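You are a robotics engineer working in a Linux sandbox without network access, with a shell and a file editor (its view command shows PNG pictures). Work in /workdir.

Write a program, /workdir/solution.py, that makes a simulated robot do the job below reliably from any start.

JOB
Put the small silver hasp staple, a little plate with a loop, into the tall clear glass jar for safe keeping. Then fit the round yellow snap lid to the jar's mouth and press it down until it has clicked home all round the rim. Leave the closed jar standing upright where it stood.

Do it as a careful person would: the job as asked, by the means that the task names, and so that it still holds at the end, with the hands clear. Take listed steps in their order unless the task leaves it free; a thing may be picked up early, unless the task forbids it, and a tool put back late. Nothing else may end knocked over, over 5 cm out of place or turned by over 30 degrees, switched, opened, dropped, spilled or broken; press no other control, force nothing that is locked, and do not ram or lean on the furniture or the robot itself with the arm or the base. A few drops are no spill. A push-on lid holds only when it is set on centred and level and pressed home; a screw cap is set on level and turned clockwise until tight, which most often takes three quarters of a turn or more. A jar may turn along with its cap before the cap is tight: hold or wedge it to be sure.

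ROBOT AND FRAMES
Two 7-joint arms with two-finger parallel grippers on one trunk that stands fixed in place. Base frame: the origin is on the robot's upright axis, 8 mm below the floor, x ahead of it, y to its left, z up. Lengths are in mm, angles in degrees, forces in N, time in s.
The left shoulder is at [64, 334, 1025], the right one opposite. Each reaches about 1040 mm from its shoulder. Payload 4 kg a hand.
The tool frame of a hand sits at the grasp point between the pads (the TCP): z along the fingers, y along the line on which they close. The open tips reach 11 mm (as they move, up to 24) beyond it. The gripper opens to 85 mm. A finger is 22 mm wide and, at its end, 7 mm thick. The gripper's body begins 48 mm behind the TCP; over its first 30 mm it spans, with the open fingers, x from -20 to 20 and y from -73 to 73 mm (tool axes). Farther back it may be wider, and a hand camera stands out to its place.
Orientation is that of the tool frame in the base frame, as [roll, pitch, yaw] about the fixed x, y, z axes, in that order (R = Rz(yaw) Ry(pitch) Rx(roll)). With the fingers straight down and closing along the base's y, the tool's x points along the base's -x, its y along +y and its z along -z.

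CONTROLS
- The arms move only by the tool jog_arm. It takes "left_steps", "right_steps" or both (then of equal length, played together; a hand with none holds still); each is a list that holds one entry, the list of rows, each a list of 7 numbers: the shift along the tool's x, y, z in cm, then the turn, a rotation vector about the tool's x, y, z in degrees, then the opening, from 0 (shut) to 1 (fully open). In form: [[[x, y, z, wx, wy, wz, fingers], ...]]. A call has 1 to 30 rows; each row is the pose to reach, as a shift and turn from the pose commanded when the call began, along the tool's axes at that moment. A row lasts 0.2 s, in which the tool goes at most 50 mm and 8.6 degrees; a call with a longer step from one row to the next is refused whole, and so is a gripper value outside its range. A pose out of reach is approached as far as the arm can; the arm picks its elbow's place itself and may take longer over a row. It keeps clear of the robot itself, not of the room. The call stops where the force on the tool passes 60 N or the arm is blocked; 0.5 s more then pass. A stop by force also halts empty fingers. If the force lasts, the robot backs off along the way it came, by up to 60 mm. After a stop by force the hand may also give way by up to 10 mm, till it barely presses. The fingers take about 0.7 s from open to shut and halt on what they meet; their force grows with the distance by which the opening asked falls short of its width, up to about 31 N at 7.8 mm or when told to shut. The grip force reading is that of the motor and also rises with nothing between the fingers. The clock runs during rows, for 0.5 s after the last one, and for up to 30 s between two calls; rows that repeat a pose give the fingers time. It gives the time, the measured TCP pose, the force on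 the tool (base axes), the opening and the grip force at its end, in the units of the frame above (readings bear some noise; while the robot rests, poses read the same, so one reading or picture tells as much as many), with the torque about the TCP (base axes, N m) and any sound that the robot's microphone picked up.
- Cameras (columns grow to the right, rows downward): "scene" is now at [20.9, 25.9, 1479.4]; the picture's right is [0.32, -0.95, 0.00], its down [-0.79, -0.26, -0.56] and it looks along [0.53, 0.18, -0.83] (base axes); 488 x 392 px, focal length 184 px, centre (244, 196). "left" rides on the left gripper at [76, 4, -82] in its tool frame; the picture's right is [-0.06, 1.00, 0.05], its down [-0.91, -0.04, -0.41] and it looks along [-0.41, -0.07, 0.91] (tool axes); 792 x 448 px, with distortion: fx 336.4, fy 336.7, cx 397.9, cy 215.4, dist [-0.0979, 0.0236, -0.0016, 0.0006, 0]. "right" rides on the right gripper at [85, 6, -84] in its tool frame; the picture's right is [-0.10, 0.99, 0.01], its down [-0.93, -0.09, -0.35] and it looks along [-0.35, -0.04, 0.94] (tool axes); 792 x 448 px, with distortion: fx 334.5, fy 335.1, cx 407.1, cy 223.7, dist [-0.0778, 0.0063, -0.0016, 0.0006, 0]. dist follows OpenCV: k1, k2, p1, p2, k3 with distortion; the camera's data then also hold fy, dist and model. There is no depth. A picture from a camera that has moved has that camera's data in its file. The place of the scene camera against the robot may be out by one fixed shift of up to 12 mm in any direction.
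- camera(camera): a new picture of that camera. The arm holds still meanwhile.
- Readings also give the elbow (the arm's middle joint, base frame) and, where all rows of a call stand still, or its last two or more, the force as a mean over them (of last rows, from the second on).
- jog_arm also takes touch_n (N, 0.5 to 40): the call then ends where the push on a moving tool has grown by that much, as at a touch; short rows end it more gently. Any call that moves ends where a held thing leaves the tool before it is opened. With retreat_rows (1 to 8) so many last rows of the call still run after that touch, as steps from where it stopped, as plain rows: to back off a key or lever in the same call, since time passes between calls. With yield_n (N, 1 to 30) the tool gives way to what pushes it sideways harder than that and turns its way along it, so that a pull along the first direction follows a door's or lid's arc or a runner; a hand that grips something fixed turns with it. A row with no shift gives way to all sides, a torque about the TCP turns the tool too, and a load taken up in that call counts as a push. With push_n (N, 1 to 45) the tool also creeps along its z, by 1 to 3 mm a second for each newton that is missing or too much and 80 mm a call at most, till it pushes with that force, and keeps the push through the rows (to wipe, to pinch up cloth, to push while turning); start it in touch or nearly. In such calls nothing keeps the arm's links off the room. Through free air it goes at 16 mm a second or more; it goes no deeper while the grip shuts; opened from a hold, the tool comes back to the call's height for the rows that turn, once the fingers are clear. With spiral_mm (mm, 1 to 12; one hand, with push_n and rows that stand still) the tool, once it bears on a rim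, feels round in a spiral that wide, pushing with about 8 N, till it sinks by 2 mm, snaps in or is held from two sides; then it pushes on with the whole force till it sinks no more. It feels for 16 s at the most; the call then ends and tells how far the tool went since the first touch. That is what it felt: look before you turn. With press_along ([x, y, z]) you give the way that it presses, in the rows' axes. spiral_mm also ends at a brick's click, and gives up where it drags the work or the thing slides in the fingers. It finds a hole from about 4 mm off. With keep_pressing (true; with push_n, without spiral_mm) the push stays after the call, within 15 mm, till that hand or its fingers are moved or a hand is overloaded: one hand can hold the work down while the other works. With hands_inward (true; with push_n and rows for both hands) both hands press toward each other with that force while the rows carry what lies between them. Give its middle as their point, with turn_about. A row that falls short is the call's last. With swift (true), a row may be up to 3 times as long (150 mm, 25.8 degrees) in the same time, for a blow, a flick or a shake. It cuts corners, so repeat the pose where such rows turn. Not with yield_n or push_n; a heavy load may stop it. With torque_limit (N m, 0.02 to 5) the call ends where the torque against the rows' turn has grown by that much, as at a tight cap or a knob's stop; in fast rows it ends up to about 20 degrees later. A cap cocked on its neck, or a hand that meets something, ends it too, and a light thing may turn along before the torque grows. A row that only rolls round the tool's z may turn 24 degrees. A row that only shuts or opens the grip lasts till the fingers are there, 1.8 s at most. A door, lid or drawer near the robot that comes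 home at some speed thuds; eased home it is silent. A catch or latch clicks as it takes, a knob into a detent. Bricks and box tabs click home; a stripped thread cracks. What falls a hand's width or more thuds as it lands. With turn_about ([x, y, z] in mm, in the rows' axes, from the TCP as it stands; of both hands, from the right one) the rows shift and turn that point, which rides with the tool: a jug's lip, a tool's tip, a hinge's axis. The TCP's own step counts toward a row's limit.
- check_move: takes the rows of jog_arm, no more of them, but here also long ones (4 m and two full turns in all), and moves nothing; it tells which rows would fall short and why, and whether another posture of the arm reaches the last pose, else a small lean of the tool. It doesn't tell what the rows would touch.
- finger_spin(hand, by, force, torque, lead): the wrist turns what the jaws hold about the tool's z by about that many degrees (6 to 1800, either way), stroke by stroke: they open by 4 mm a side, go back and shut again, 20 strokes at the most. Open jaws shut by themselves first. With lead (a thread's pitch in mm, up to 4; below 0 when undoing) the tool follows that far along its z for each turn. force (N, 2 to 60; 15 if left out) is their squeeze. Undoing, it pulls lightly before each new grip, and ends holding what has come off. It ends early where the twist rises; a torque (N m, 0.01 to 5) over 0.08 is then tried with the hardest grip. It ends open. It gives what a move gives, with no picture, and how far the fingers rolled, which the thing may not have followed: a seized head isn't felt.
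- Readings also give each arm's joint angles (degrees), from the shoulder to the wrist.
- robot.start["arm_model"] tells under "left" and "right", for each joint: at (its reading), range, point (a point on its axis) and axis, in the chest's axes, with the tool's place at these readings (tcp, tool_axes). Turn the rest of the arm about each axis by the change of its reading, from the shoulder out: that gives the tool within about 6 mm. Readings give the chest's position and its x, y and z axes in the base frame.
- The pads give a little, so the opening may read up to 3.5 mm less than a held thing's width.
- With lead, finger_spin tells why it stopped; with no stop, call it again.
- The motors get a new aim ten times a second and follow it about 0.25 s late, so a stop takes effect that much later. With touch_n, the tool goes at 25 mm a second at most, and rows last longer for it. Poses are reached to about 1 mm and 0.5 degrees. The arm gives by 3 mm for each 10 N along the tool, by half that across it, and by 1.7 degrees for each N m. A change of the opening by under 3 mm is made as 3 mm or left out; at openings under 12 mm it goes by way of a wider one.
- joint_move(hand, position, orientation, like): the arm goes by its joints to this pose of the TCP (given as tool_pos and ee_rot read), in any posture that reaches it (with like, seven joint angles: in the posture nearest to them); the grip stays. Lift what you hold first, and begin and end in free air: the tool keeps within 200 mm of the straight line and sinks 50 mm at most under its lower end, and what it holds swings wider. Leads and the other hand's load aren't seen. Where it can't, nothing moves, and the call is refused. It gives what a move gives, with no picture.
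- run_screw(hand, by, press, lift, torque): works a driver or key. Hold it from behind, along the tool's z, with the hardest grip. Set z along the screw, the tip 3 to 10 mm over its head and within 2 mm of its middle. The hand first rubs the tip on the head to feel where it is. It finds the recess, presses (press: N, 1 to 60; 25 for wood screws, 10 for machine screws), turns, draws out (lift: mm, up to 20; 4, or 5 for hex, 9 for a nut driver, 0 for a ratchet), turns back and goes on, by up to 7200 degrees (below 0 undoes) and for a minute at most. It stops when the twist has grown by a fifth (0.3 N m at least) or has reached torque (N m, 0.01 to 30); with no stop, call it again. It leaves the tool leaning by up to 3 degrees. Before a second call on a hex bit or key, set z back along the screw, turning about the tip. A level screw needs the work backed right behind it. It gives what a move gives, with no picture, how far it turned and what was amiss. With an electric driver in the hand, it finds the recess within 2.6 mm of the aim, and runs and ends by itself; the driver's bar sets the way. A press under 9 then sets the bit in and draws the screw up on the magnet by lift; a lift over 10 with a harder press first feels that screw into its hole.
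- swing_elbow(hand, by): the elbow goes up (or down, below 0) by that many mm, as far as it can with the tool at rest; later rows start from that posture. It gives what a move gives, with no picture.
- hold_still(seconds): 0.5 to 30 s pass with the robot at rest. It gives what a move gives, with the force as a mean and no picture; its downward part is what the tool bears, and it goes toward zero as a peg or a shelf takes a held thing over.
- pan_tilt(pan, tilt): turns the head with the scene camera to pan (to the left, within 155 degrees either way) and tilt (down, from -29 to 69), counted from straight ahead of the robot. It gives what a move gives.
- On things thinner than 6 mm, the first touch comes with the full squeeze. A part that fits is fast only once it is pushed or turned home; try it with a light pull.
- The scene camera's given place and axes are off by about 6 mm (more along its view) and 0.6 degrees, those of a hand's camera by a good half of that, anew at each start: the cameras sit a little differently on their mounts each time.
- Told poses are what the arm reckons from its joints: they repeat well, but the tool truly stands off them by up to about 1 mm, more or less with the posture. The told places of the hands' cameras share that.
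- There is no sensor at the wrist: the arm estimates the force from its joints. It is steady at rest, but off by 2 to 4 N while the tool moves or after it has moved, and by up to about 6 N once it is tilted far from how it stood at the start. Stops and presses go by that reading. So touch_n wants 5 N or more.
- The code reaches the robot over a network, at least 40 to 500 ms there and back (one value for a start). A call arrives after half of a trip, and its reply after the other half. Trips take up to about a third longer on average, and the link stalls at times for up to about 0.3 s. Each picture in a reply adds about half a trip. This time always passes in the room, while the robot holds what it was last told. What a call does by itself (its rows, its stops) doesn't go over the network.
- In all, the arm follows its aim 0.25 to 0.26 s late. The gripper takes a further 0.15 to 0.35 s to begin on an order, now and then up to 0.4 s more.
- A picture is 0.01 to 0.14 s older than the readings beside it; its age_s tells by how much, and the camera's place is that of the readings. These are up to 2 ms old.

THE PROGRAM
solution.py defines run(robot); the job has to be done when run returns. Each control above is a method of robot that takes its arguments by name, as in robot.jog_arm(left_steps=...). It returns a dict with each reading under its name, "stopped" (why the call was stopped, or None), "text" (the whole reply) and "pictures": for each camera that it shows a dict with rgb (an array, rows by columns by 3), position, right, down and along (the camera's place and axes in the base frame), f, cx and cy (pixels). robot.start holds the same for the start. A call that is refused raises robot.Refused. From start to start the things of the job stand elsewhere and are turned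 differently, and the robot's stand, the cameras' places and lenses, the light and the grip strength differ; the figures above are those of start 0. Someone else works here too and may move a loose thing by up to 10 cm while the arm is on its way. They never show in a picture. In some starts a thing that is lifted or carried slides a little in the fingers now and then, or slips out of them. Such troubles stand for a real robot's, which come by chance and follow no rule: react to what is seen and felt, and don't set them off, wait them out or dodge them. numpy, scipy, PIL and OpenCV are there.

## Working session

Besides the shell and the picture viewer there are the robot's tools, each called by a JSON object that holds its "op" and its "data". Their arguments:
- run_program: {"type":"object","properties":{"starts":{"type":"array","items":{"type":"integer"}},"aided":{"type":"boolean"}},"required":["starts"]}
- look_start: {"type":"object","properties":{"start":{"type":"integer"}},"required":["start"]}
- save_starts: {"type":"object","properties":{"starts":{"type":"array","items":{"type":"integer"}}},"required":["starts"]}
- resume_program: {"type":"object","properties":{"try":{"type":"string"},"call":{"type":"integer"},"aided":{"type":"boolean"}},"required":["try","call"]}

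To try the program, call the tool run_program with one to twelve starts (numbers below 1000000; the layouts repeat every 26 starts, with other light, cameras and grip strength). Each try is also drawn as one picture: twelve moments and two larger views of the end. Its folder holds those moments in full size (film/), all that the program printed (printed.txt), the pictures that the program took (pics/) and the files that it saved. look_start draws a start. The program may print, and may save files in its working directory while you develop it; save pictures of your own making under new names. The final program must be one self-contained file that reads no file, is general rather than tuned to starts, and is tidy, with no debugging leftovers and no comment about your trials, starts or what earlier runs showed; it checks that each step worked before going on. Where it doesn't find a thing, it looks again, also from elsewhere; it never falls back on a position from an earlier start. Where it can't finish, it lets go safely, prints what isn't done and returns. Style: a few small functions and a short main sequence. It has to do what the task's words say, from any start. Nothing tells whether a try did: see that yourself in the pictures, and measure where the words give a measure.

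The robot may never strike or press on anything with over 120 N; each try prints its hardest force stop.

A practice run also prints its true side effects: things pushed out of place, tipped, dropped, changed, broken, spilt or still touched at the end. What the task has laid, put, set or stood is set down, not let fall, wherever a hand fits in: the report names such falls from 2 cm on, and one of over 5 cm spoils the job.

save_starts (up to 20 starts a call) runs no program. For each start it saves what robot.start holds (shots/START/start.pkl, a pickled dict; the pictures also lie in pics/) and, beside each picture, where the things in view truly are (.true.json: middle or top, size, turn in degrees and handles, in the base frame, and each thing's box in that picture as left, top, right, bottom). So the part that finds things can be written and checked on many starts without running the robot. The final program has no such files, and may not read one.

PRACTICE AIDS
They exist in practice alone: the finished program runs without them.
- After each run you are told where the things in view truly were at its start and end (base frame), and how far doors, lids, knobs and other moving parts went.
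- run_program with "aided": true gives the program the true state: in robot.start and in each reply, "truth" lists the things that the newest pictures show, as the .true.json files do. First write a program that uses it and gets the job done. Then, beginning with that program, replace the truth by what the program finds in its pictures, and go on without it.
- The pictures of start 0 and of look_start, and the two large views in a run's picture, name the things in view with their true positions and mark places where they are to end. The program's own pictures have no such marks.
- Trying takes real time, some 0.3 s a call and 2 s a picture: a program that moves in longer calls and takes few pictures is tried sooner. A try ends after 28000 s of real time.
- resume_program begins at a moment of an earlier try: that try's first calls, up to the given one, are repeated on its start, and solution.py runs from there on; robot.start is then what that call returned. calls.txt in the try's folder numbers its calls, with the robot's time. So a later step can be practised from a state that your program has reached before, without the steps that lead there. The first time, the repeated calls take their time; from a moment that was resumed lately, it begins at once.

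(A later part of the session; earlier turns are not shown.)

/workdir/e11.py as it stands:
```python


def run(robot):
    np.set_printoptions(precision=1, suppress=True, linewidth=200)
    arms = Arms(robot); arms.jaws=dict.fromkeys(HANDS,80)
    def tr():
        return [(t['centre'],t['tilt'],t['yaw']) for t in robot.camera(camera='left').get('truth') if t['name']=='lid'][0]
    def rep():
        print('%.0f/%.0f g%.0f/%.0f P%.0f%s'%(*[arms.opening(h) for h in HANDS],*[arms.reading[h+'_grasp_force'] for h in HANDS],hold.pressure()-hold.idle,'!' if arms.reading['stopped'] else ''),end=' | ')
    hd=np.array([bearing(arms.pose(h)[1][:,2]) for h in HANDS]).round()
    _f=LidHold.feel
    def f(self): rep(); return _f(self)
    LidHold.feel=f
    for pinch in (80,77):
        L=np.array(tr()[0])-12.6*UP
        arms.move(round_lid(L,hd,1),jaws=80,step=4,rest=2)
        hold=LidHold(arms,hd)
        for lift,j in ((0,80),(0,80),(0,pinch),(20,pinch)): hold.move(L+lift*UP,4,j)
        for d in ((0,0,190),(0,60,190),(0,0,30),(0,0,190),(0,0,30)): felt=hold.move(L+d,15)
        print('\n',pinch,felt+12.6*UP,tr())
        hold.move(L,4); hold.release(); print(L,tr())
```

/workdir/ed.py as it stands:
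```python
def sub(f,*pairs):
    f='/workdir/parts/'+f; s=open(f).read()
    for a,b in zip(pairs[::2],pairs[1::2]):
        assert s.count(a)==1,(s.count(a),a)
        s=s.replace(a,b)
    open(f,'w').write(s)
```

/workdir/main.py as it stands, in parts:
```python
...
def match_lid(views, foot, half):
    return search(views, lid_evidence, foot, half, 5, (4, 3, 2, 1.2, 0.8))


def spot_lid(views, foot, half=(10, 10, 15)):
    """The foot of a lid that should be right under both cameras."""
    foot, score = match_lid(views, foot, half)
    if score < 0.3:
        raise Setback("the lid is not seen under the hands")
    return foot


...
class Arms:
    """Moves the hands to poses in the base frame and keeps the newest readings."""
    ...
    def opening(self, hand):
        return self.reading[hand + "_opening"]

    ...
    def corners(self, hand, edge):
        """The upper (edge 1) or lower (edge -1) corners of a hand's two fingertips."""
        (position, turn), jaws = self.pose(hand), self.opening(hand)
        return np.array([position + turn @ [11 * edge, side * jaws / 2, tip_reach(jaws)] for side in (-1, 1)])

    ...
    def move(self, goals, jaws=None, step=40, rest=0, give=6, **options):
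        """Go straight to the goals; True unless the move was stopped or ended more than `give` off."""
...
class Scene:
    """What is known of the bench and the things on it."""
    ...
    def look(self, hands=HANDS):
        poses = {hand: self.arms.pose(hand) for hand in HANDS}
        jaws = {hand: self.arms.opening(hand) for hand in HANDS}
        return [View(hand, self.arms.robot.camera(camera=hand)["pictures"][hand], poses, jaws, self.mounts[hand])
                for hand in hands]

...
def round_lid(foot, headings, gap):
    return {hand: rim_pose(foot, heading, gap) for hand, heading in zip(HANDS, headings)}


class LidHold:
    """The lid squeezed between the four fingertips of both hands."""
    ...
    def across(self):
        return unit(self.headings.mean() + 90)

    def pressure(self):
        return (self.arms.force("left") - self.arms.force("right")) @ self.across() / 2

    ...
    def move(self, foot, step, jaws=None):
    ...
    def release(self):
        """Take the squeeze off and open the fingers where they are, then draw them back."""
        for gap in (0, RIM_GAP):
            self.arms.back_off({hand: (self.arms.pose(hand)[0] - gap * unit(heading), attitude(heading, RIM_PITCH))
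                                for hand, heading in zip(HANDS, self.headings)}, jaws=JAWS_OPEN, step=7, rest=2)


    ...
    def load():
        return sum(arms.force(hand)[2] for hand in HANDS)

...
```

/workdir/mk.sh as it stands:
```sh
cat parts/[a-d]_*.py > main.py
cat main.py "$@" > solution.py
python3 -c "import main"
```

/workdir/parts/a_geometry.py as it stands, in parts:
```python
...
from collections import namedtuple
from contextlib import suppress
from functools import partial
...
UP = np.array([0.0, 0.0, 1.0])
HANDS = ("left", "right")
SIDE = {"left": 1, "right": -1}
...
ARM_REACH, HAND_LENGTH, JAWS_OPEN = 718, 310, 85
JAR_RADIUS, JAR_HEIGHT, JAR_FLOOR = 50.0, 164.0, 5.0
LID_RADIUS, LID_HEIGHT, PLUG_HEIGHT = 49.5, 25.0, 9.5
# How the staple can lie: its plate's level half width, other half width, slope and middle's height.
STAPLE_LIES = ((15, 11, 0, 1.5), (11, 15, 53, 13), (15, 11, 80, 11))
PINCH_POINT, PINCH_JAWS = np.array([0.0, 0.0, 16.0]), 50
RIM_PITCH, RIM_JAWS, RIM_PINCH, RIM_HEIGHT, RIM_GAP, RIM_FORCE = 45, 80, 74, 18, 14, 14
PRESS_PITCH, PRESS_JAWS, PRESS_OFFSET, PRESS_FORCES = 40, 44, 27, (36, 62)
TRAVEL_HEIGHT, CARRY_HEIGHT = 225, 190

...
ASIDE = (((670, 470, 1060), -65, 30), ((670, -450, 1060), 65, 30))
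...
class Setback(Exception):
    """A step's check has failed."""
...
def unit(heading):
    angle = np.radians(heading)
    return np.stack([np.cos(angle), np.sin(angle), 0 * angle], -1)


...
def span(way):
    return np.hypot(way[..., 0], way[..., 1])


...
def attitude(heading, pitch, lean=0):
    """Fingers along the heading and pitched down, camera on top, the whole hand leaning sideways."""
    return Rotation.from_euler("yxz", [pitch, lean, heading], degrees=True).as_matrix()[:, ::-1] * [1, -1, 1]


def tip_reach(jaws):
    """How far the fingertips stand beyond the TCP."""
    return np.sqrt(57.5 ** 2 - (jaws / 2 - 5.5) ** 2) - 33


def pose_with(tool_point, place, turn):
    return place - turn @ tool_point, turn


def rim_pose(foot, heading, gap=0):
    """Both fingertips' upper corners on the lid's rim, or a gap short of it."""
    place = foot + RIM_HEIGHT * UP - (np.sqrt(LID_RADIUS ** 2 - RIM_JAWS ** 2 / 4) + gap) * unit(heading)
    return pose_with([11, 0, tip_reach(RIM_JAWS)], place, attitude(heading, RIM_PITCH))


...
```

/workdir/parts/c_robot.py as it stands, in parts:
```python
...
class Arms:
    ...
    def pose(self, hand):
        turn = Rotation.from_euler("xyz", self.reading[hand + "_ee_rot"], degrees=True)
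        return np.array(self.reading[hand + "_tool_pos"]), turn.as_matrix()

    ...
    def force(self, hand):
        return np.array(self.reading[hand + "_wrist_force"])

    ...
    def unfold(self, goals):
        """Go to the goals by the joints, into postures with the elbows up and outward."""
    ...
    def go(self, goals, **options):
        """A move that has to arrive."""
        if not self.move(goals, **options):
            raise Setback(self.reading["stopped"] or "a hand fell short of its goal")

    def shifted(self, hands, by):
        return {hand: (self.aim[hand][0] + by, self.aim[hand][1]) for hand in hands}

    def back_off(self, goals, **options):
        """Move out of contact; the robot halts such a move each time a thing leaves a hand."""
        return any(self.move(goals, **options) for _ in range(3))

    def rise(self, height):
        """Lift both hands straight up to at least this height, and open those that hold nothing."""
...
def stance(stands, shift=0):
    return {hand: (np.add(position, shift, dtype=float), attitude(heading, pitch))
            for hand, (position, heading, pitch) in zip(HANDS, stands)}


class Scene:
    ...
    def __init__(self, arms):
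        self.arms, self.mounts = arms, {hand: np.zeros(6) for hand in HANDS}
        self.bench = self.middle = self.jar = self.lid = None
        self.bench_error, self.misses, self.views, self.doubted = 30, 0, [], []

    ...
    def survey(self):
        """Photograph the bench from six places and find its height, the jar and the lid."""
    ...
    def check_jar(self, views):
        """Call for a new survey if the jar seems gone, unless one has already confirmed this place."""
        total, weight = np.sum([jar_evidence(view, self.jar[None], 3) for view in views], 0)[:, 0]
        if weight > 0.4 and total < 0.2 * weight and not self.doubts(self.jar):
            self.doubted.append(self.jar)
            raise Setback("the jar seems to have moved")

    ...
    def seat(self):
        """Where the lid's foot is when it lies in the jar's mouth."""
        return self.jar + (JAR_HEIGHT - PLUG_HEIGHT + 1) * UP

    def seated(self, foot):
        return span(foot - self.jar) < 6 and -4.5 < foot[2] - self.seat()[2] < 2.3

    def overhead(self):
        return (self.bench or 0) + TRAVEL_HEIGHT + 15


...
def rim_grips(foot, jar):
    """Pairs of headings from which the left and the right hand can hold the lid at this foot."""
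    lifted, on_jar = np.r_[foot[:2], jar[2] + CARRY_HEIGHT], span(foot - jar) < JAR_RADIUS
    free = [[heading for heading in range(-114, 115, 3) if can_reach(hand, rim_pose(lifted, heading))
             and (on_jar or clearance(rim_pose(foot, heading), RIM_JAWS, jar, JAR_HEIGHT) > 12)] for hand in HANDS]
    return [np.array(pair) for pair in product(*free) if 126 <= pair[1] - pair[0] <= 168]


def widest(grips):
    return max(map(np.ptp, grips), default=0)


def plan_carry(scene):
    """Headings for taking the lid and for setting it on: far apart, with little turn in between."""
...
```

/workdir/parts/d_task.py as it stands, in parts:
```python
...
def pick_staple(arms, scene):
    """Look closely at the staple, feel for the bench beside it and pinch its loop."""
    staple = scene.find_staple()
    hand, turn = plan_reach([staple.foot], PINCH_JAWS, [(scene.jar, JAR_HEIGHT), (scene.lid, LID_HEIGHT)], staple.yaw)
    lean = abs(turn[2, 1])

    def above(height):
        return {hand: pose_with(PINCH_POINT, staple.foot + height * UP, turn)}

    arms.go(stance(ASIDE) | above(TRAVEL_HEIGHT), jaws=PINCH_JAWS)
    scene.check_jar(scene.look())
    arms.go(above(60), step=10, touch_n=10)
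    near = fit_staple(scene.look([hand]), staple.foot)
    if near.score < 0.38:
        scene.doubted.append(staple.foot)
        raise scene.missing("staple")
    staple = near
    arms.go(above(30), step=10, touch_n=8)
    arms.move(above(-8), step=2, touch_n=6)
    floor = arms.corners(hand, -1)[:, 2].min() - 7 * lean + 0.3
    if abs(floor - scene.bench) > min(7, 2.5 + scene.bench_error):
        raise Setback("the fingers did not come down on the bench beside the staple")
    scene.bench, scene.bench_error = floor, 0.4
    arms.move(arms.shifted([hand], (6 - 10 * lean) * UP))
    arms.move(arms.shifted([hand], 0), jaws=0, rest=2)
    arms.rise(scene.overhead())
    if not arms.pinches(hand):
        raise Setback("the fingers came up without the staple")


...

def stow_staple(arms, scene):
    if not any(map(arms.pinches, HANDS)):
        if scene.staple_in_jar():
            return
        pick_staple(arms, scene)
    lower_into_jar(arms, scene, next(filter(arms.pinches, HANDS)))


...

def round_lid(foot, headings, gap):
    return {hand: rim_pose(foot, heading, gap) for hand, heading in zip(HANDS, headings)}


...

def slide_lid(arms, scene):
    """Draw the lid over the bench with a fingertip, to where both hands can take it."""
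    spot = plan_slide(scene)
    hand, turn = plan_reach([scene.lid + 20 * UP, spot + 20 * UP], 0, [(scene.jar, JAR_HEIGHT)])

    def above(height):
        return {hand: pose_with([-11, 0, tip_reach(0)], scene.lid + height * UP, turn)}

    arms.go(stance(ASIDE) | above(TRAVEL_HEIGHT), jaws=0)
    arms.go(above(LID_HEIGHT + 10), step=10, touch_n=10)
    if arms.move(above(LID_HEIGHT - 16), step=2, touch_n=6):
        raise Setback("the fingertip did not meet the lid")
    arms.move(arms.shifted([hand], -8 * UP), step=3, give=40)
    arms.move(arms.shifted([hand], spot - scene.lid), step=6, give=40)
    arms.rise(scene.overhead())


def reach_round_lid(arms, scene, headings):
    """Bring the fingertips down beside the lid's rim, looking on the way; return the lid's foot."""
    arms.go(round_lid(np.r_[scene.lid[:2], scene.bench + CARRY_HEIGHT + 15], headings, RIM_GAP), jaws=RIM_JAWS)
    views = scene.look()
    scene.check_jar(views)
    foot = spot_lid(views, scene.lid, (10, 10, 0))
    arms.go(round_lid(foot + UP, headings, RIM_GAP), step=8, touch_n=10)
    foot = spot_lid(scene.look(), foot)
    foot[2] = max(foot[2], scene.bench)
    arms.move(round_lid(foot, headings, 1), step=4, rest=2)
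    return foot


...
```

{"op": "resume_program", "data": {"try": "022_start10", "call": 57, "aided": true}}

```text
start 10: the program ran to its end; ended at 224 s after 32 calls; force stops 0; side effects: none; picture: runs/028_start10/film.png
truly, at the start (base frame, mm): hasp staple middle [720.0, 273.0, 789.0], turned 49.0 degrees; glass storage jar middle [725.0, 112.0, 860.0], turned -136.0 degrees
truly, at the end (base frame, mm): glass storage jar middle [725.0, 112.0, 860.0], turned -136.0 degrees; lid middle [677.0, -145.0, 791.0], turned -81.0 degrees; ball-pein hammer middle [966.0, -364.0, 790.0], turned 41.0 degrees; hole punch middle [1054.0, -38.0, 787.0], turned -1.0 degrees
truly, parts that move: hinge leaf turns from 0 (shut) to -180 (open) degrees: -86.8 at the start, -86.8 to -86.8 on the way, -86.8 at the end; hinge leaf turns from 0 (shut) to -180 (open) degrees: 0 at the start, 0 to 0 on the way, 0 at the end; hinge leaf turns from 0 (shut) to -180 (open) degrees: 0 at the start, 0 to 0 on the way, 0 at the end; hinge leaf turns from 0 (shut) to -180 (open) degrees: 0 at the start, 0 to 0 on the way, 0 at the end; hinge leaf turns from 0 (shut) to -180 (open) degrees: -19.3 at the start, -19.3 to -19.3 on the way, -19.3 at the end; hinge leaf turns from 0 (shut) to -180 (open) degrees: -58.9 at the start, -58.9 to -58.9 on the way, -58.9 at the end; hinge leaf turns from 0 (shut) to -180 (open) degrees: 0 at the start, 0 to 0 on the way, 0 at the end; left drawer slides from 0 (shut) to 330 (open) mm: 0 at the start, 0 to 0 on the way, 0 at the end
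85/85 g3/2 P2 | 84/81 g21/24 P14 | 84/81 g21/24 P13 | 82/86 g19/20 P12 | 86/86 g19/18 P12 | 86/86 g18/18 P15 | 84/86 g20/19 P15 | 84/86 g20/18 P15 | 84/86 g19/19 P15 | 
 80 [ 672.4 -143.1  821.3] ([673.0, -143.0, 820.0], 1, -83.0)
82/86 g19/19 P17 | [ 669.  -140.   778.4] ([673.0, -143.0, 791.0], 0, -81.0)
86/78 g3/0 P4 | 81/85 g25/18 P13 | 81/85 g24/25 P13 | 81/85 g23/24 P12 | 86/82 g23/20 P14 | 86/82 g23/19 P14 | 85/81 g23/18 P14 | 85/81 g22/18 P15 | 85/81 g22/18 P14 | 
 77 [ 675.8 -142.8  820.9] ([676.0, -143.0, 817.0], 4, -82.0)
82/81 g20/18 P17 | [ 673.  -143.   778.4] ([677.0, -145.0, 791.0], 0, -81.0)
```

```bash
cd /workdir && python3 - <<'E'
s=open('e11.py').read()
s=s.replace("for pinch in (80,77):","for pinch in (77,):")
s=s.replace("        for d in ((0,0,190),(0,60,190),(0,0,30),(0,0,190),(0,0,30)): felt=hold.move(L+d,15)",
"""        for d in ((0,0,190),(0,60,190),(0,0,30),(0,0,190),(0,0,30),(0,0,190),(0,0,30)):
            try: felt=hold.move(L+d,15); t=tr(); print('sl%.0f t%d'%(felt[2]+12.6-t[0][2],t[1]))
            except Setback: return""")
open('e11.py','w').write(s)
E
sh mk.sh e11.py
```

```text
(no output)
```

{"op": "resume_program", "data": {"try": "023_start44", "call": 57, "aided": true}}

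```text
start 44: the program ran to its end; ended at 205 s after 27 calls; force stops 0; side effects: none; picture: runs/029_start44/film.png
truly, at the start (base frame, mm): hasp staple middle [751.0, 5.0, 796.0], turned -73.0 degrees; glass storage jar middle [752.0, -78.0, 868.0], turned -136.0 degrees
truly, at the end (base frame, mm): glass storage jar middle [752.0, -78.0, 868.0], turned -136.0 degrees; lid middle [681.0, -292.0, 798.0], turned -49.0 degrees; ball-pein hammer middle [970.0, -485.0, 798.0], turned 36.0 degrees; rivet snap middle [943.0, -651.0, 800.0], turned 145.0 degrees; hole punch middle [1088.0, -168.0, 795.0], turned -5.0 degrees; sliding bolt middle [1048.0, -621.0, 818.0], turned 94.0 degrees; sliding bolt middle [1038.0, -629.0, 839.0], turned 165.0 degrees; sliding bolt middle [1089.0, -559.0, 823.0], turned 176.0 degrees
truly, parts that move: hinge leaf turns from 0 (shut) to -180 (open) degrees: -86.7 at the start, -86.7 to -86.7 on the way, -86.7 at the end; front bolt guide slides from 29 (shut) to 85 (open) mm: 41.4 at the start, 29 to 41.4 on the way, 29.2 at the end; hinge leaf turns from 0 (shut) to -180 (open) degrees: 0 at the start, 0 to 0 on the way, 0 at the end; rear bolt guide slides from -85 (shut) to -21 (open) mm: -72.1 at the start, -72.1 to -72.1 on the way, -72.1 at the end; hinge leaf turns from 0 (shut) to -180 (open) degrees: -42.3 at the start, -42.3 to -42.3 on the way, -42.3 at the end; hinge leaf turns from 0 (shut) to -180 (open) degrees: 0 at the start, 0 to 0 on the way, 0 at the end; hinge leaf turns from 0 (shut) to -180 (open) degrees: 0 at the start, 0 to 0 on the way, 0 at the end
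81/81 g4/4 P6 | 82/82 g20/19 P11 | 82/82 g43/42 P14 | 82/82 g42/40 P14 | 82/82 g42/39 P16 | sl-1 t1
82/81 g42/38 P13 | sl-0 t0
86/78 g1/18 P12 | sl-0 t0
79/76 g21/19 P8! | 87/86 g71/70 P22 | sl1 t7
86/85 g69/61 P17 | sl1 t4
85/84 g63/68 P14 | sl1 t1
85/84 g61/65 P16 | sl1 t3

 77 [ 686.3 -293.   829.3] ([687.0, -293.0, 828.0], 3, -51.0)
85/83 g73/63 P14 | [ 685.  -292.   785.4] ([681.0, -292.0, 798.0], 0, -49.0)
```

{"op": "resume_program", "data": {"try": "023_start42", "call": 108, "aided": true}}

```text
start 42: the program ran to its end; ended at 407 s after 15 calls; force stops 0; side effects: none; picture: runs/030_start42/film.png
truly, at the start (base frame, mm): hasp staple middle [744.0, 329.0, 791.0], turned -129.0 degrees; glass storage jar middle [778.0, 100.0, 863.0], turned -119.0 degrees
truly, at the end (base frame, mm): hasp staple middle [792.0, 96.0, 796.0], turned 72.0 degrees; glass storage jar middle [778.0, 100.0, 863.0], turned -119.0 degrees; lid middle [728.0, -179.0, 793.0], turned -76.0 degrees; rivet middle [1059.0, -298.0, 783.0], turned -78.0 degrees; hole punch middle [1101.0, -19.0, 790.0], turned 3.0 degrees
81/81 g5/4 P8 | 82/82 g8/7 P11 | 77/75 g0/2 P1! | 79/79 g17/19 P24 | 79/79 g17/19 P17 | 79/79 g16/19 P16 | sl-1 t1
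79/79 g17/19 P13 | sl-2 t2
79/79 g14/18 P14 | sl-1 t2
76/76 g2/2 P2! | 77/78 g0/0 P1 |
```

```bash
cd /workdir && python3 -c "
from ed import sub
sub('a_geometry.py','45, 80, 74, 18','45, 80, 76, 18')
import pickle; print(pickle.load(open('shots/0/start.pkl','rb'))['arm_model']['right']['range'])" && cat > e12.py <<'E'


def run(robot):
    np.set_printoptions(precision=1, suppress=True, linewidth=200)
    arms = Arms(robot)
    def tr():
        return [(t['centre'],t['tilt'],t['yaw']) for t in robot.camera(camera='left').get('truth') if t['name']=='lid'][0]
    hd=np.array([-78.,84])
    def mv(foot,sq,jaws=None,step=4):
        arms.move({h:rim_pose(foot-SIDE[h]*sq*hold.across(),k,-8.6) for h,k in zip(HANDS,hd)},jaws=jaws,step=step,rest=2,give=40)
        c=np.vstack([arms.corners(h,1) for h in HANDS]); m=c.mean(0)
        print('%.0f/%.0f P%.0f r%.1f z%.1f%s'%(*[arms.opening(h) for h in HANDS],hold.pressure()-hold.idle,span(c-m).mean(),m[2]-777,'!' if arms.reading['stopped'] else ''),end=' | ')
    arms.move(round_lid(np.array([708,69,980.]),hd,14),jaws=80)
    for up in (3,4.5,6):
        L=np.r_[tr()[0][:2],777+up]
        arms.move(round_lid(L,hd,14),jaws=80,step=15)
        hold=LidHold(arms,hd)
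        mv(L,0);mv(L,8);mv(L,14);mv(L,14,76);mv(L+20*UP,14);mv(L+60*UP,14,step=15);print(tr())
        mv(L,14,step=8); hold.release()
E
sh mk.sh e12.py
```

```text
[[-175.0, 175.0], [-126.0, 126.0], [-175.0, 175.0], [2.0, 145.0], [-175.0, 175.0], [-117.0, 117.0], [-175.0, 175.0]]
```

{"op": "resume_program", "data": {"try": "017_start5", "call": 102, "aided": true}}

```text
start 5: the program crashed; ended at 278 s after 2 calls; force stops 0; side effects: none; picture: runs/031_start5/film.png
truly, at the start (base frame, mm): hasp staple middle [683.0, 384.0, 788.0], turned 149.0 degrees; glass storage jar middle [765.0, 258.0, 859.0], turned -23.0 degrees
truly, at the end (base frame, mm): 
truly, parts that move: hinge leaf turns from 0 (shut) to -180 (open) degrees: 0 at the start, 0 to 0 on the way, 0 at the end; hinge leaf turns from 0 (shut) to -180 (open) degrees: 0 at the start, 0 to 0 on the way, 0 at the end; hinge leaf turns from 0 (shut) to -180 (open) degrees: -14.5 at the start, -14.5 to -14.5 on the way, -14.5 at the end; hinge leaf turns from 0 (shut) to -180 (open) degrees: -86.8 at the start, -86.8 to -86.8 on the way, -86.8 at the end; hinge leaf turns from 0 (shut) to -180 (open) degrees: 0 at the start, 0 to 0 on the way, 0 at the end; hinge leaf turns from 0 (shut) to -180 (open) degrees: -58.9 at the start, -58.9 to -58.9 on the way, -58.9 at the end; hinge leaf turns from 0 (shut) to -180 (open) degrees: 0 at the start, 0 to 0 on the way, 0 at the end; left drawer slides from 0 (shut) to 330 (open) mm: 0 at the start, 0 to 0 on the way, 0 at the end
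Traceback (most recent call last):
  File "solution.py", line 809, in run
    L=np.r_[tr()[0][:2],777+up]
            ~~^^
  File "solution.py", line 801, in tr
    return [(t['centre'],t['tilt'],t['yaw']) for t in robot.camera(camera='left').get('truth') if t['name']=='lid'][0]
           ~~~~~~~~~~~~~~~~~~~~~~~~~~~~~~~~~~~~~~~~~~~~~~~~~~~~~~~~~~~~~~~~~~~~~~~~~~~~~~~~~~~~~~~~~~~~~~~~~~~~~~~~^^^
IndexError: list index out of range
```

{"op": "resume_program", "data": {"try": "017_start5", "call": 117, "aided": true}}

```text
start 5: the program crashed; ended at 332 s after 2 calls; force stops 0; side effects: none; picture: runs/032_start5/film.png
truly, at the start (base frame, mm): hasp staple middle [683.0, 384.0, 788.0], turned 149.0 degrees; glass storage jar middle [765.0, 258.0, 859.0], turned -23.0 degrees
truly, at the end (base frame, mm): 
truly, parts that move: hinge leaf turns from 0 (shut) to -180 (open) degrees: -86.8 at the start, -86.8 to -86.8 on the way, -86.8 at the end; hinge leaf turns from 0 (shut) to -180 (open) degrees: 0 at the start, 0 to 0 on the way, 0 at the end; hinge leaf turns from 0 (shut) to -180 (open) degrees: -18.9 at the start, -18.9 to -18.9 on the way, -18.9 at the end; hinge leaf turns from 0 (shut) to -180 (open) degrees: 0 at the start, 0 to 0 on the way, 0 at the end; hinge leaf turns from 0 (shut) to -180 (open) degrees: 0 at the start, 0 to 0 on the way, 0 at the end; hinge leaf turns from 0 (shut) to -180 (open) degrees: 0 at the start, 0 to 0 on the way, 0 at the end
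Traceback (most recent call last):
  File "solution.py", line 809, in run
    L=np.r_[tr()[0][:2],777+up]
            ~~^^
  File "solution.py", line 801, in tr
    return [(t['centre'],t['tilt'],t['yaw']) for t in robot.camera(camera='left').get('truth') if t['name']=='lid'][0]
           ~~~~~~~~~~~~~~~~~~~~~~~~~~~~~~~~~~~~~~~~~~~~~~~~~~~~~~~~~~~~~~~~~~~~~~~~~~~~~~~~~~~~~~~~~~~~~~~~~~~~~~~~^^^
IndexError: list index out of range
```

```bash
cd /workdir && python3 - <<'E'
s=open('e12.py').read()
s=s.replace("""    def tr():
        return [(t['centre'],t['tilt'],t['yaw']) for t in robot.camera(camera='left').get('truth') if t['name']=='lid'][0]""",
"""    scene=Scene(arms); L=np.array([708,69,777.])
    def tr(z=769): return match_lid(scene.look(),np.r_[L[:2],z],(15,15,15))""").replace("print(tr())","print(tr(829))")
open('e12.py','w').write(s)
E
sh mk.sh e12.py
```

```text
(no output)
```

{"op": "resume_program", "data": {"try": "017_start5", "call": 117}}

```text
start 5: the program ran to its end; ended at 401 s after 43 calls; force stops 0; side effects: none; picture: runs/033_start5/film.png
truly, at the start (base frame, mm): hasp staple middle [683.0, 384.0, 788.0], turned 149.0 degrees; glass storage jar middle [765.0, 258.0, 859.0], turned -23.0 degrees
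truly, at the end (base frame, mm): glass storage jar middle [767.0, 261.0, 859.0], turned -23.0 degrees; lid middle [710.0, 75.0, 789.0], turned 109.0 degrees; left drawer middle [836.0, 370.0, 587.0], slid to 0.0 (shut 0.0, open 330.0); hole punch middle [1134.0, -82.0, 786.0], turned -3.0 degrees
truly, parts that move: left drawer slides from 0 (shut) to 330 (open) mm: 0 at the start, 0 to 0 on the way, 0 at the end
80/80 P1 r45.2 z22.5 | 81/82 P7 r44.6 z23.0 | 86/83 P11 r44.5 z24.7 | 86/83 P12 r44.5 z24.7 | 86/82 P10 r44.4 z41.8 | 86/82 P11 r44.4 z81.3 | (array([708.6,  72.4, 828.4]), np.float32(0.5278814))
85/82 P12 r44.3 z24.7 | 80/80 P1 r44.8 z24.0 | 81/81 P5 r44.0 z24.3 | 82/82 P14 r44.0 z24.7 | 82/82 P15 r44.0 z24.8 | 82/82 P12 r44.1 z43.0 | 82/82 P13 r44.0 z83.1 | (array([710.8,  72.4, 830.9]), np.float32(0.5663943))
82/82 P13 r44.0 z24.7 | 80/80 P-0 r44.9 z25.3 | 81/81 P5 r43.5 z25.5 | 82/82 P13 r43.6 z25.8 | 82/82 P13 r43.4 z25.7 | 82/82 P11 r43.4 z44.3 | 82/82 P10 r43.4 z84.4 | (array([711.1,  74. , 830.9]), np.float32(0.53526497))
82/82 P12 r43.3 z25.8 |
```

```bash
cd /workdir && cp -r parts parts_bak2 && python3 - <<'E'
from ed import sub
sub('a_geometry.py',
'''def rim_pose(foot, heading, gap=0):
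    """Both fingertips' upper corners on the lid's rim, or a gap short of it."""
    place = foot + RIM_HEIGHT * UP - (np.sqrt(LID_RADIUS ** 2 - RIM_JAWS ** 2 / 4) + gap) * unit(heading)''',
'''def rim_pose(foot, heading, radius=LID_RADIUS):
    """Both fingertips' upper corners on a circle round the lid, at the height of its rim."""
    place = foot + RIM_HEIGHT * UP - np.sqrt(radius ** 2 - RIM_JAWS ** 2 / 4) * unit(heading)''',
"LID_RADIUS, LID_HEIGHT, PLUG_HEIGHT = 49.5, 25.0, 9.5","LID_RADIUS, LID_HEIGHT, PLUG_RADIUS, PLUG_HEIGHT = 49.5, 25.0, 44.5, 9.5",
"76, 18, 14, 14","76, 18, 10, 14",
"TRAVEL_HEIGHT, CARRY_HEIGHT = 225, 190","TURN_HEADING, TURN_OVERHANG = 60, 33\nTRAVEL_HEIGHT, CARRY_HEIGHT = 225, 190")
sub('c_robot.py',
'''    def seated(self, foot):''','''    def perch(self):
        """Where the lid's foot is when it lies on the jar's rim and juts out toward the right hand."""
        return self.jar + JAR_HEIGHT * UP - TURN_OVERHANG * unit(TURN_HEADING)

    def seated(self, foot):''',
"self.jar = self.lid = None","self.jar = self.lid = self.staple_grip = None")
s=open('parts/d_task.py').read()
a=s.index('def round_lid'); b=s.index('def slide_lid'); c=s.index('def reach_round_lid')
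s=s[:a]+'''def round_lid(foot, headings, radius):
    return {hand: rim_pose(foot, heading, radius) for hand, heading in zip(HANDS, headings)}


class LidHold:
    """The lid squeezed between the four fingertips of both hands."""

    def __init__(self, arms, headings, radius):
        self.arms, self.headings, self.radius = arms, headings, radius
        self.squeeze, self.trim, self.idle = 8.0, 0.0, 0.0

    def across(self):
        return unit(self.headings.mean() + 90)

    def pressure(self):
        return (self.arms.force("left") - self.arms.force("right")) @ self.across() / 2

    def feel(self):
        """The lid's foot, from the circle through the fingertips; also evens out the next move's hold."""
        corners = np.vstack([self.arms.corners(hand, 1) for hand in HANDS])
        middle = corners.mean(0)
        flat = (corners - middle)[:, :2]
        middle[:2] += np.linalg.lstsq(np.c_[2 * flat, np.ones(4)], (flat ** 2).sum(1), rcond=None)[0][:2]
        if abs(span(corners - middle).mean() - self.radius) > 4.5:
            raise Setback("the lid is not between the hands")
        lacking = RIM_FORCE - (self.pressure() - self.idle)
        if abs(lacking) > 1.5:
            self.squeeze = np.clip(self.squeeze + 0.6 * lacking, 7, 20)
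        self.trim += 0.35 * (corners[2:, 2].mean() - corners[:2, 2].mean())
        return middle - RIM_HEIGHT * UP

    def move(self, foot, step, jaws=None):
        for _ in range(3):
            inward = self.trim * UP - self.squeeze * self.across()
            goals = {hand: rim_pose(foot + SIDE[hand] * inward, heading, self.radius)
                     for hand, heading in zip(HANDS, self.headings)}
            arrived = self.arms.move(goals, jaws, step, rest=2, give=40)
            felt = self.feel()
            if arrived:
                return felt
        raise Setback("the hands are held up")

    def take(self, foot):
        self.arms.move(round_lid(foot, self.headings, self.radius + 0.6), step=4, rest=2)
        self.idle = self.pressure()
        for lift, jaws in ((0, RIM_JAWS), (0, RIM_JAWS), (0, RIM_PINCH), (20, RIM_PINCH)):
            self.move(foot + lift * UP, 4, jaws)

    def carry(self, start, end, headings, height):
        """Lift the lid from one foot to a height and bring it over another."""
        way = np.linspace(np.r_[start[:2], height], np.r_[end[:2], height], 3)
        for foot, self.headings in zip(way, np.linspace(self.headings, headings, 3)):
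            self.move(foot, 15)

    def lower(self, foot):
        """Centre the lid exactly above a foot, then go down to it slowly."""
        aim = above = foot + 22 * UP
        for _ in range(5):
            miss = above - self.move(aim, 5)
            if span(miss) < 0.4:
                break
            aim = aim + miss
        return self.move(aim + foot - above, 2)

    def release(self):
        """Take the squeeze off and open the fingers where they are, then draw them back."""
        for back in (0, RIM_GAP):
            self.arms.back_off({hand: (self.arms.pose(hand)[0] - back * unit(heading), attitude(heading, RIM_PITCH))
                                for hand, heading in zip(HANDS, self.headings)}, jaws=JAWS_OPEN, step=7, rest=2)


'''+s[b:c]+'''def reach_round_lid(arms, scene):
    """Bring the fingertips down beside the lid's rim, looking on the way; return the lid's foot."""
    headings, radius = plan_carry(scene)[0], LID_RADIUS + RIM_GAP
    arms.go(round_lid(np.r_[scene.lid[:2], scene.bench + CARRY_HEIGHT + 25], headings, radius), jaws=RIM_JAWS)
    views = scene.look()
    scene.check_jar(views)
    foot = spot_lid(views, scene.lid, (10, 10, 0))
    arms.go(round_lid(foot + 2 * UP, headings, radius), step=8, touch_n=10)
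    return spot_lid(scene.look(), foot)


@contextmanager
def lid_over_jar(arms, scene, foot, radius):
    """Hold the lid above the jar; let go afterwards, or on a setback first put it back where it lay."""
    (first, last), height = plan_carry(scene), scene.bench + CARRY_HEIGHT
    hold = LidHold(arms, first, radius)
    try:
        hold.take(foot)
        hold.carry(foot, scene.jar, last, height)
        yield hold
    except Setback:
        hold.carry(hold.feel(), foot, first, height)
        hold.move(foot, 8)
        raise
    finally:
        hold.release()


def turn_lid_over(arms, scene, foot):
    """Lay an upturned lid on the jar's rim, pinch the part that juts out, roll it over and lay it back."""
    with lid_over_jar(arms, scene, np.r_[foot[:2], scene.bench + 2.5], PLUG_RADIUS) as hold:
        hold.lower(scene.perch())
    arms.rise(scene.overhead())

    def at(back, lift, roll):
        place = scene.perch() + (LID_HEIGHT / 2 + lift) * UP - (LID_RADIUS / 2 + back) * unit(TURN_HEADING)
        return {"right": pose_with([0, 0, tip_reach(LID_HEIGHT)], place, attitude(TURN_HEADING, 0, roll))}

    arms.unfold(stance(ASIDE) | at(60, 70, 0))
    for *pose, jaws in ((60, 0, 90, 50), (0, 0, 90, 50), (0, 0, 90, 20), (0, 60, 90, 20), (0, 60, 0, 20),
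                        (0, 60, -90, 20), (0, 0, -90, 20), (0, 0, -90, 50), (60, 0, -90, 50), (60, 70, 0, 50)):
        arms.go(at(*pose), jaws=jaws, step=8, rest=2)


def set_lid_on(arms, scene, foot):
    """Lower the lid into the jar's mouth; where it rides on the rim, try again close by."""
    with lid_over_jar(arms, scene, np.r_[foot[:2], max(foot[2], scene.bench)], LID_RADIUS) as hold:
        slid = 0
        for aside in (0, *3.5 * unit(np.arange(0, 360, 60)), 0):
            felt = hold.lower(scene.seat() + aside - (7 + slid) * UP)
            seen = spot_lid(scene.look(), felt)
            slid, proud = seen[2] - felt[2], seen[2] - scene.seat()[2]
            if proud < SEAT_PLAY:
                break
        if not -4.5 < proud < 7:
            raise Setback("the lid does not sink into the jar's mouth")


def press_lid(arms, foot, headings):
    """Press with four fingertips spaced round the lid, harder and harder until it has snapped."""
    tips = np.array([-11, 0, tip_reach(PRESS_JAWS)])
    spots = {hand: foot + LID_HEIGHT * UP + SIDE[hand] * PRESS_OFFSET * unit(headings.mean() + 90) for hand in HANDS}

    def above(height):
        return {hand: pose_with(tips, spots[hand] + height * UP, attitude(heading, PRESS_PITCH))
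                for hand, heading in zip(HANDS, headings)}

    def load():
        return sum(arms.force(hand)[2] for hand in HANDS)

    arms.rise(foot[2] + 75)
    arms.go(above(30), jaws=PRESS_JAWS, step=20)
    arms.go(above(5), step=5, rest=2)
    idle = load()
    for _ in range(16):
        drift = {hand: (arms.corners(hand, -1).mean(0) - spots[hand]) * [1, 1, 0] for hand in HANDS}
        arms.move({hand: (position - 4.5 * UP - drift[hand], turn) for hand, (position, turn) in arms.aim.items()},
                  step=3, rest=2, give=80)
        if load() - idle > PRESS_FORCES["snap" not in arms.heard]:
            break
    arms.back_off(above(18), step=4)
    arms.rise(foot[2] + 75)
    if "snap" not in arms.heard:
        raise Setback("the lid did not snap")


def fit_lid(arms, scene):
    if span(scene.lid - scene.jar) > JAR_RADIUS and widest(rim_grips(scene.lid, scene.jar)) < 141:
        slide_lid(arms, scene)
        scene.survey()
    foot = reach_round_lid(arms, scene)
    if foot[2] < scene.bench - PLUG_HEIGHT / 2:
        turn_lid_over(arms, scene, foot)
        scene.survey()
        foot = reach_round_lid(arms, scene)
    set_lid_on(arms, scene, foot)
    scene.check_lid_seated()


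def close_jar(arms, scene):
    if not scene.lid_seated():
        fit_lid(arms, scene)
    press_lid(arms, scene.lid, plan_carry(scene)[1])
    scene.check_lid_seated()


# ---------------------------------------------------------------- the job

def persist(step, arms, scene, tries=8):
    """Survey the bench and try the step, anew after each setback; True once it has worked."""
    for _ in range(tries):
        try:
            scene.survey()
            step(arms, scene)
            return True
        except (Setback, arms.robot.Refused) as setback:
            print(f"{step.__name__}: {setback}")
        finally:
            arms.rise(scene.overhead())
    return False


def run(robot):
    arms = Arms(robot)
    scene = Scene(arms)
    if not persist(stow_staple, arms, scene):
        put_staple_back(arms, scene)
        print("Not done: the staple is not in the jar, and the lid is not on.")
    elif not persist(close_jar, arms, scene):
        print("Not done: the staple is in the jar, but the lid is not pressed home.")
    else:
        print("Done: the staple is in the jar and the lid has snapped home.")
    arms.move(stance(ASIDE))
'''
open('parts/d_task.py','w').write(s)
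sub('d_task.py','''jaws=0, rest=2)
''','''jaws=0, rest=2)
    scene.staple_grip = arms.aim[hand]
''','''def stow_staple(''','''def put_staple_back(arms, scene):
    for hand in filter(arms.pinches, HANDS):
        position, turn = scene.staple_grip
        arms.move(stance(ASIDE) | {hand: (position + TRAVEL_HEIGHT * UP, turn)})
        arms.move({hand: (position, turn)}, step=10, touch_n=8)
        arms.move(arms.shifted([hand], 0), jaws=PINCH_JAWS)
        arms.rise(scene.overhead())


def stow_staple(''')
sub('c_robot.py','''    def seated(self, foot):
        return span(foot - self.jar) < 6 and -4.5 < foot[2] - self.seat()[2] < 2.3
''','''    def lid_seated(self):
        return span(self.lid - self.jar) < 8 and self.lid[2] - self.seat()[2] < SEAT_PLAY

    def check_lid_seated(self):
        self.lid = spot_lid(self.look(), self.seat())
        if not self.lid_seated():
            raise Setback("the lid does not lie in the jar's mouth")
''')
sub('a_geometry.py',"import suppress","import contextmanager, suppress","# How the staple","SEAT_PLAY = 2.3\n# How the staple")
E
cat > e13.py <<'E'
def _run(robot):
    arms = Arms(robot); scene = Scene(arms)
    print(persist(close_jar, arms, scene, 3))
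E
sh mk.sh parts/z_dev.py e13.py
```

```text
(no output)
```

{"op": "resume_program", "data": {"try": "017_start5", "call": 117, "aided": true}}

```text
start 5: the program ran to its end; ended at 690 s after 156 calls; force stops 0; side effects: none; picture: runs/034_start5/film.png
truly, at the start (base frame, mm): hasp staple middle [683.0, 384.0, 788.0], turned 149.0 degrees; glass storage jar middle [765.0, 258.0, 859.0], turned -23.0 degrees
truly, at the end (base frame, mm): hasp staple middle [775.0, 257.0, 793.0], turned 83.0 degrees; glass storage jar middle [767.0, 257.0, 859.0], turned -23.0 degrees; lid middle [768.0, 257.0, 953.0], turned 102.0 degrees; old punched disc middle [828.0, 307.0, 777.0], turned -82.0 degrees; punched disc middle [851.0, 310.0, 777.0], turned 170.0 degrees; punched disc middle [861.0, 261.0, 777.0], turned -79.0 degrees; old punched disc middle [873.0, 318.0, 777.0], turned -4.0 degrees; punched disc middle [887.0, 296.0, 777.0], turned -62.0 degrees; punched disc middle [883.0, 325.0, 777.0], turned -52.0 degrees; old punched disc middle [897.0, 310.0, 777.0], turned -3.0 degrees; punched disc middle [901.0, 294.0, 777.0], turned -57.0 degrees; punched disc middle [835.0, 407.0, 777.0], turned -16.0 degrees; old punched disc middle [903.0, 323.0, 777.0], turned -26.0 degrees; old punched disc middle [896.0, 352.0, 777.0], turned -14.0 degrees; old punched disc middle [910.0, 287.0, 777.0], turned 143.0 degrees; old punched disc middle [884.0, 376.0, 777.0], turned -49.0 degrees
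truly, parts that move: left drawer slides from 0 (shut) to 330 (open) mm: 0 at the start, 0 to 0 on the way, 0 at the end; hinge leaf turns from 0 (shut) to -180 (open) degrees: 0 at the start, 0 to 0 on the way, 0 at the end; hinge leaf turns from 0 (shut) to -180 (open) degrees: 0 at the start, 0 to 0 on the way, 0 at the end; hinge leaf turns from 0 (shut) to -180 (open) degrees: -14.5 at the start, -14.5 to -14.5 on the way, -14.5 at the end; hinge leaf turns from 0 (shut) to -180 (open) degrees: -86.8 at the start, -86.8 to -86.8 on the way, -86.8 at the end; hinge leaf turns from 0 (shut) to -180 (open) degrees: 0 at the start, 0 to 0 on the way, 0 at the end; hinge leaf turns from 0 (shut) to -180 (open) degrees: -58.9 at the start, -58.9 to -58.9 on the way, -58.9 at the end; hinge leaf turns from 0 (shut) to -180 (open) degrees: 0 at the start, 0 to 0 on the way, 0 at the end
close_jar: the lid does not lie in the jar's mouth
close_jar: the lid did not snap
close_jar: the lid did not snap
False
```

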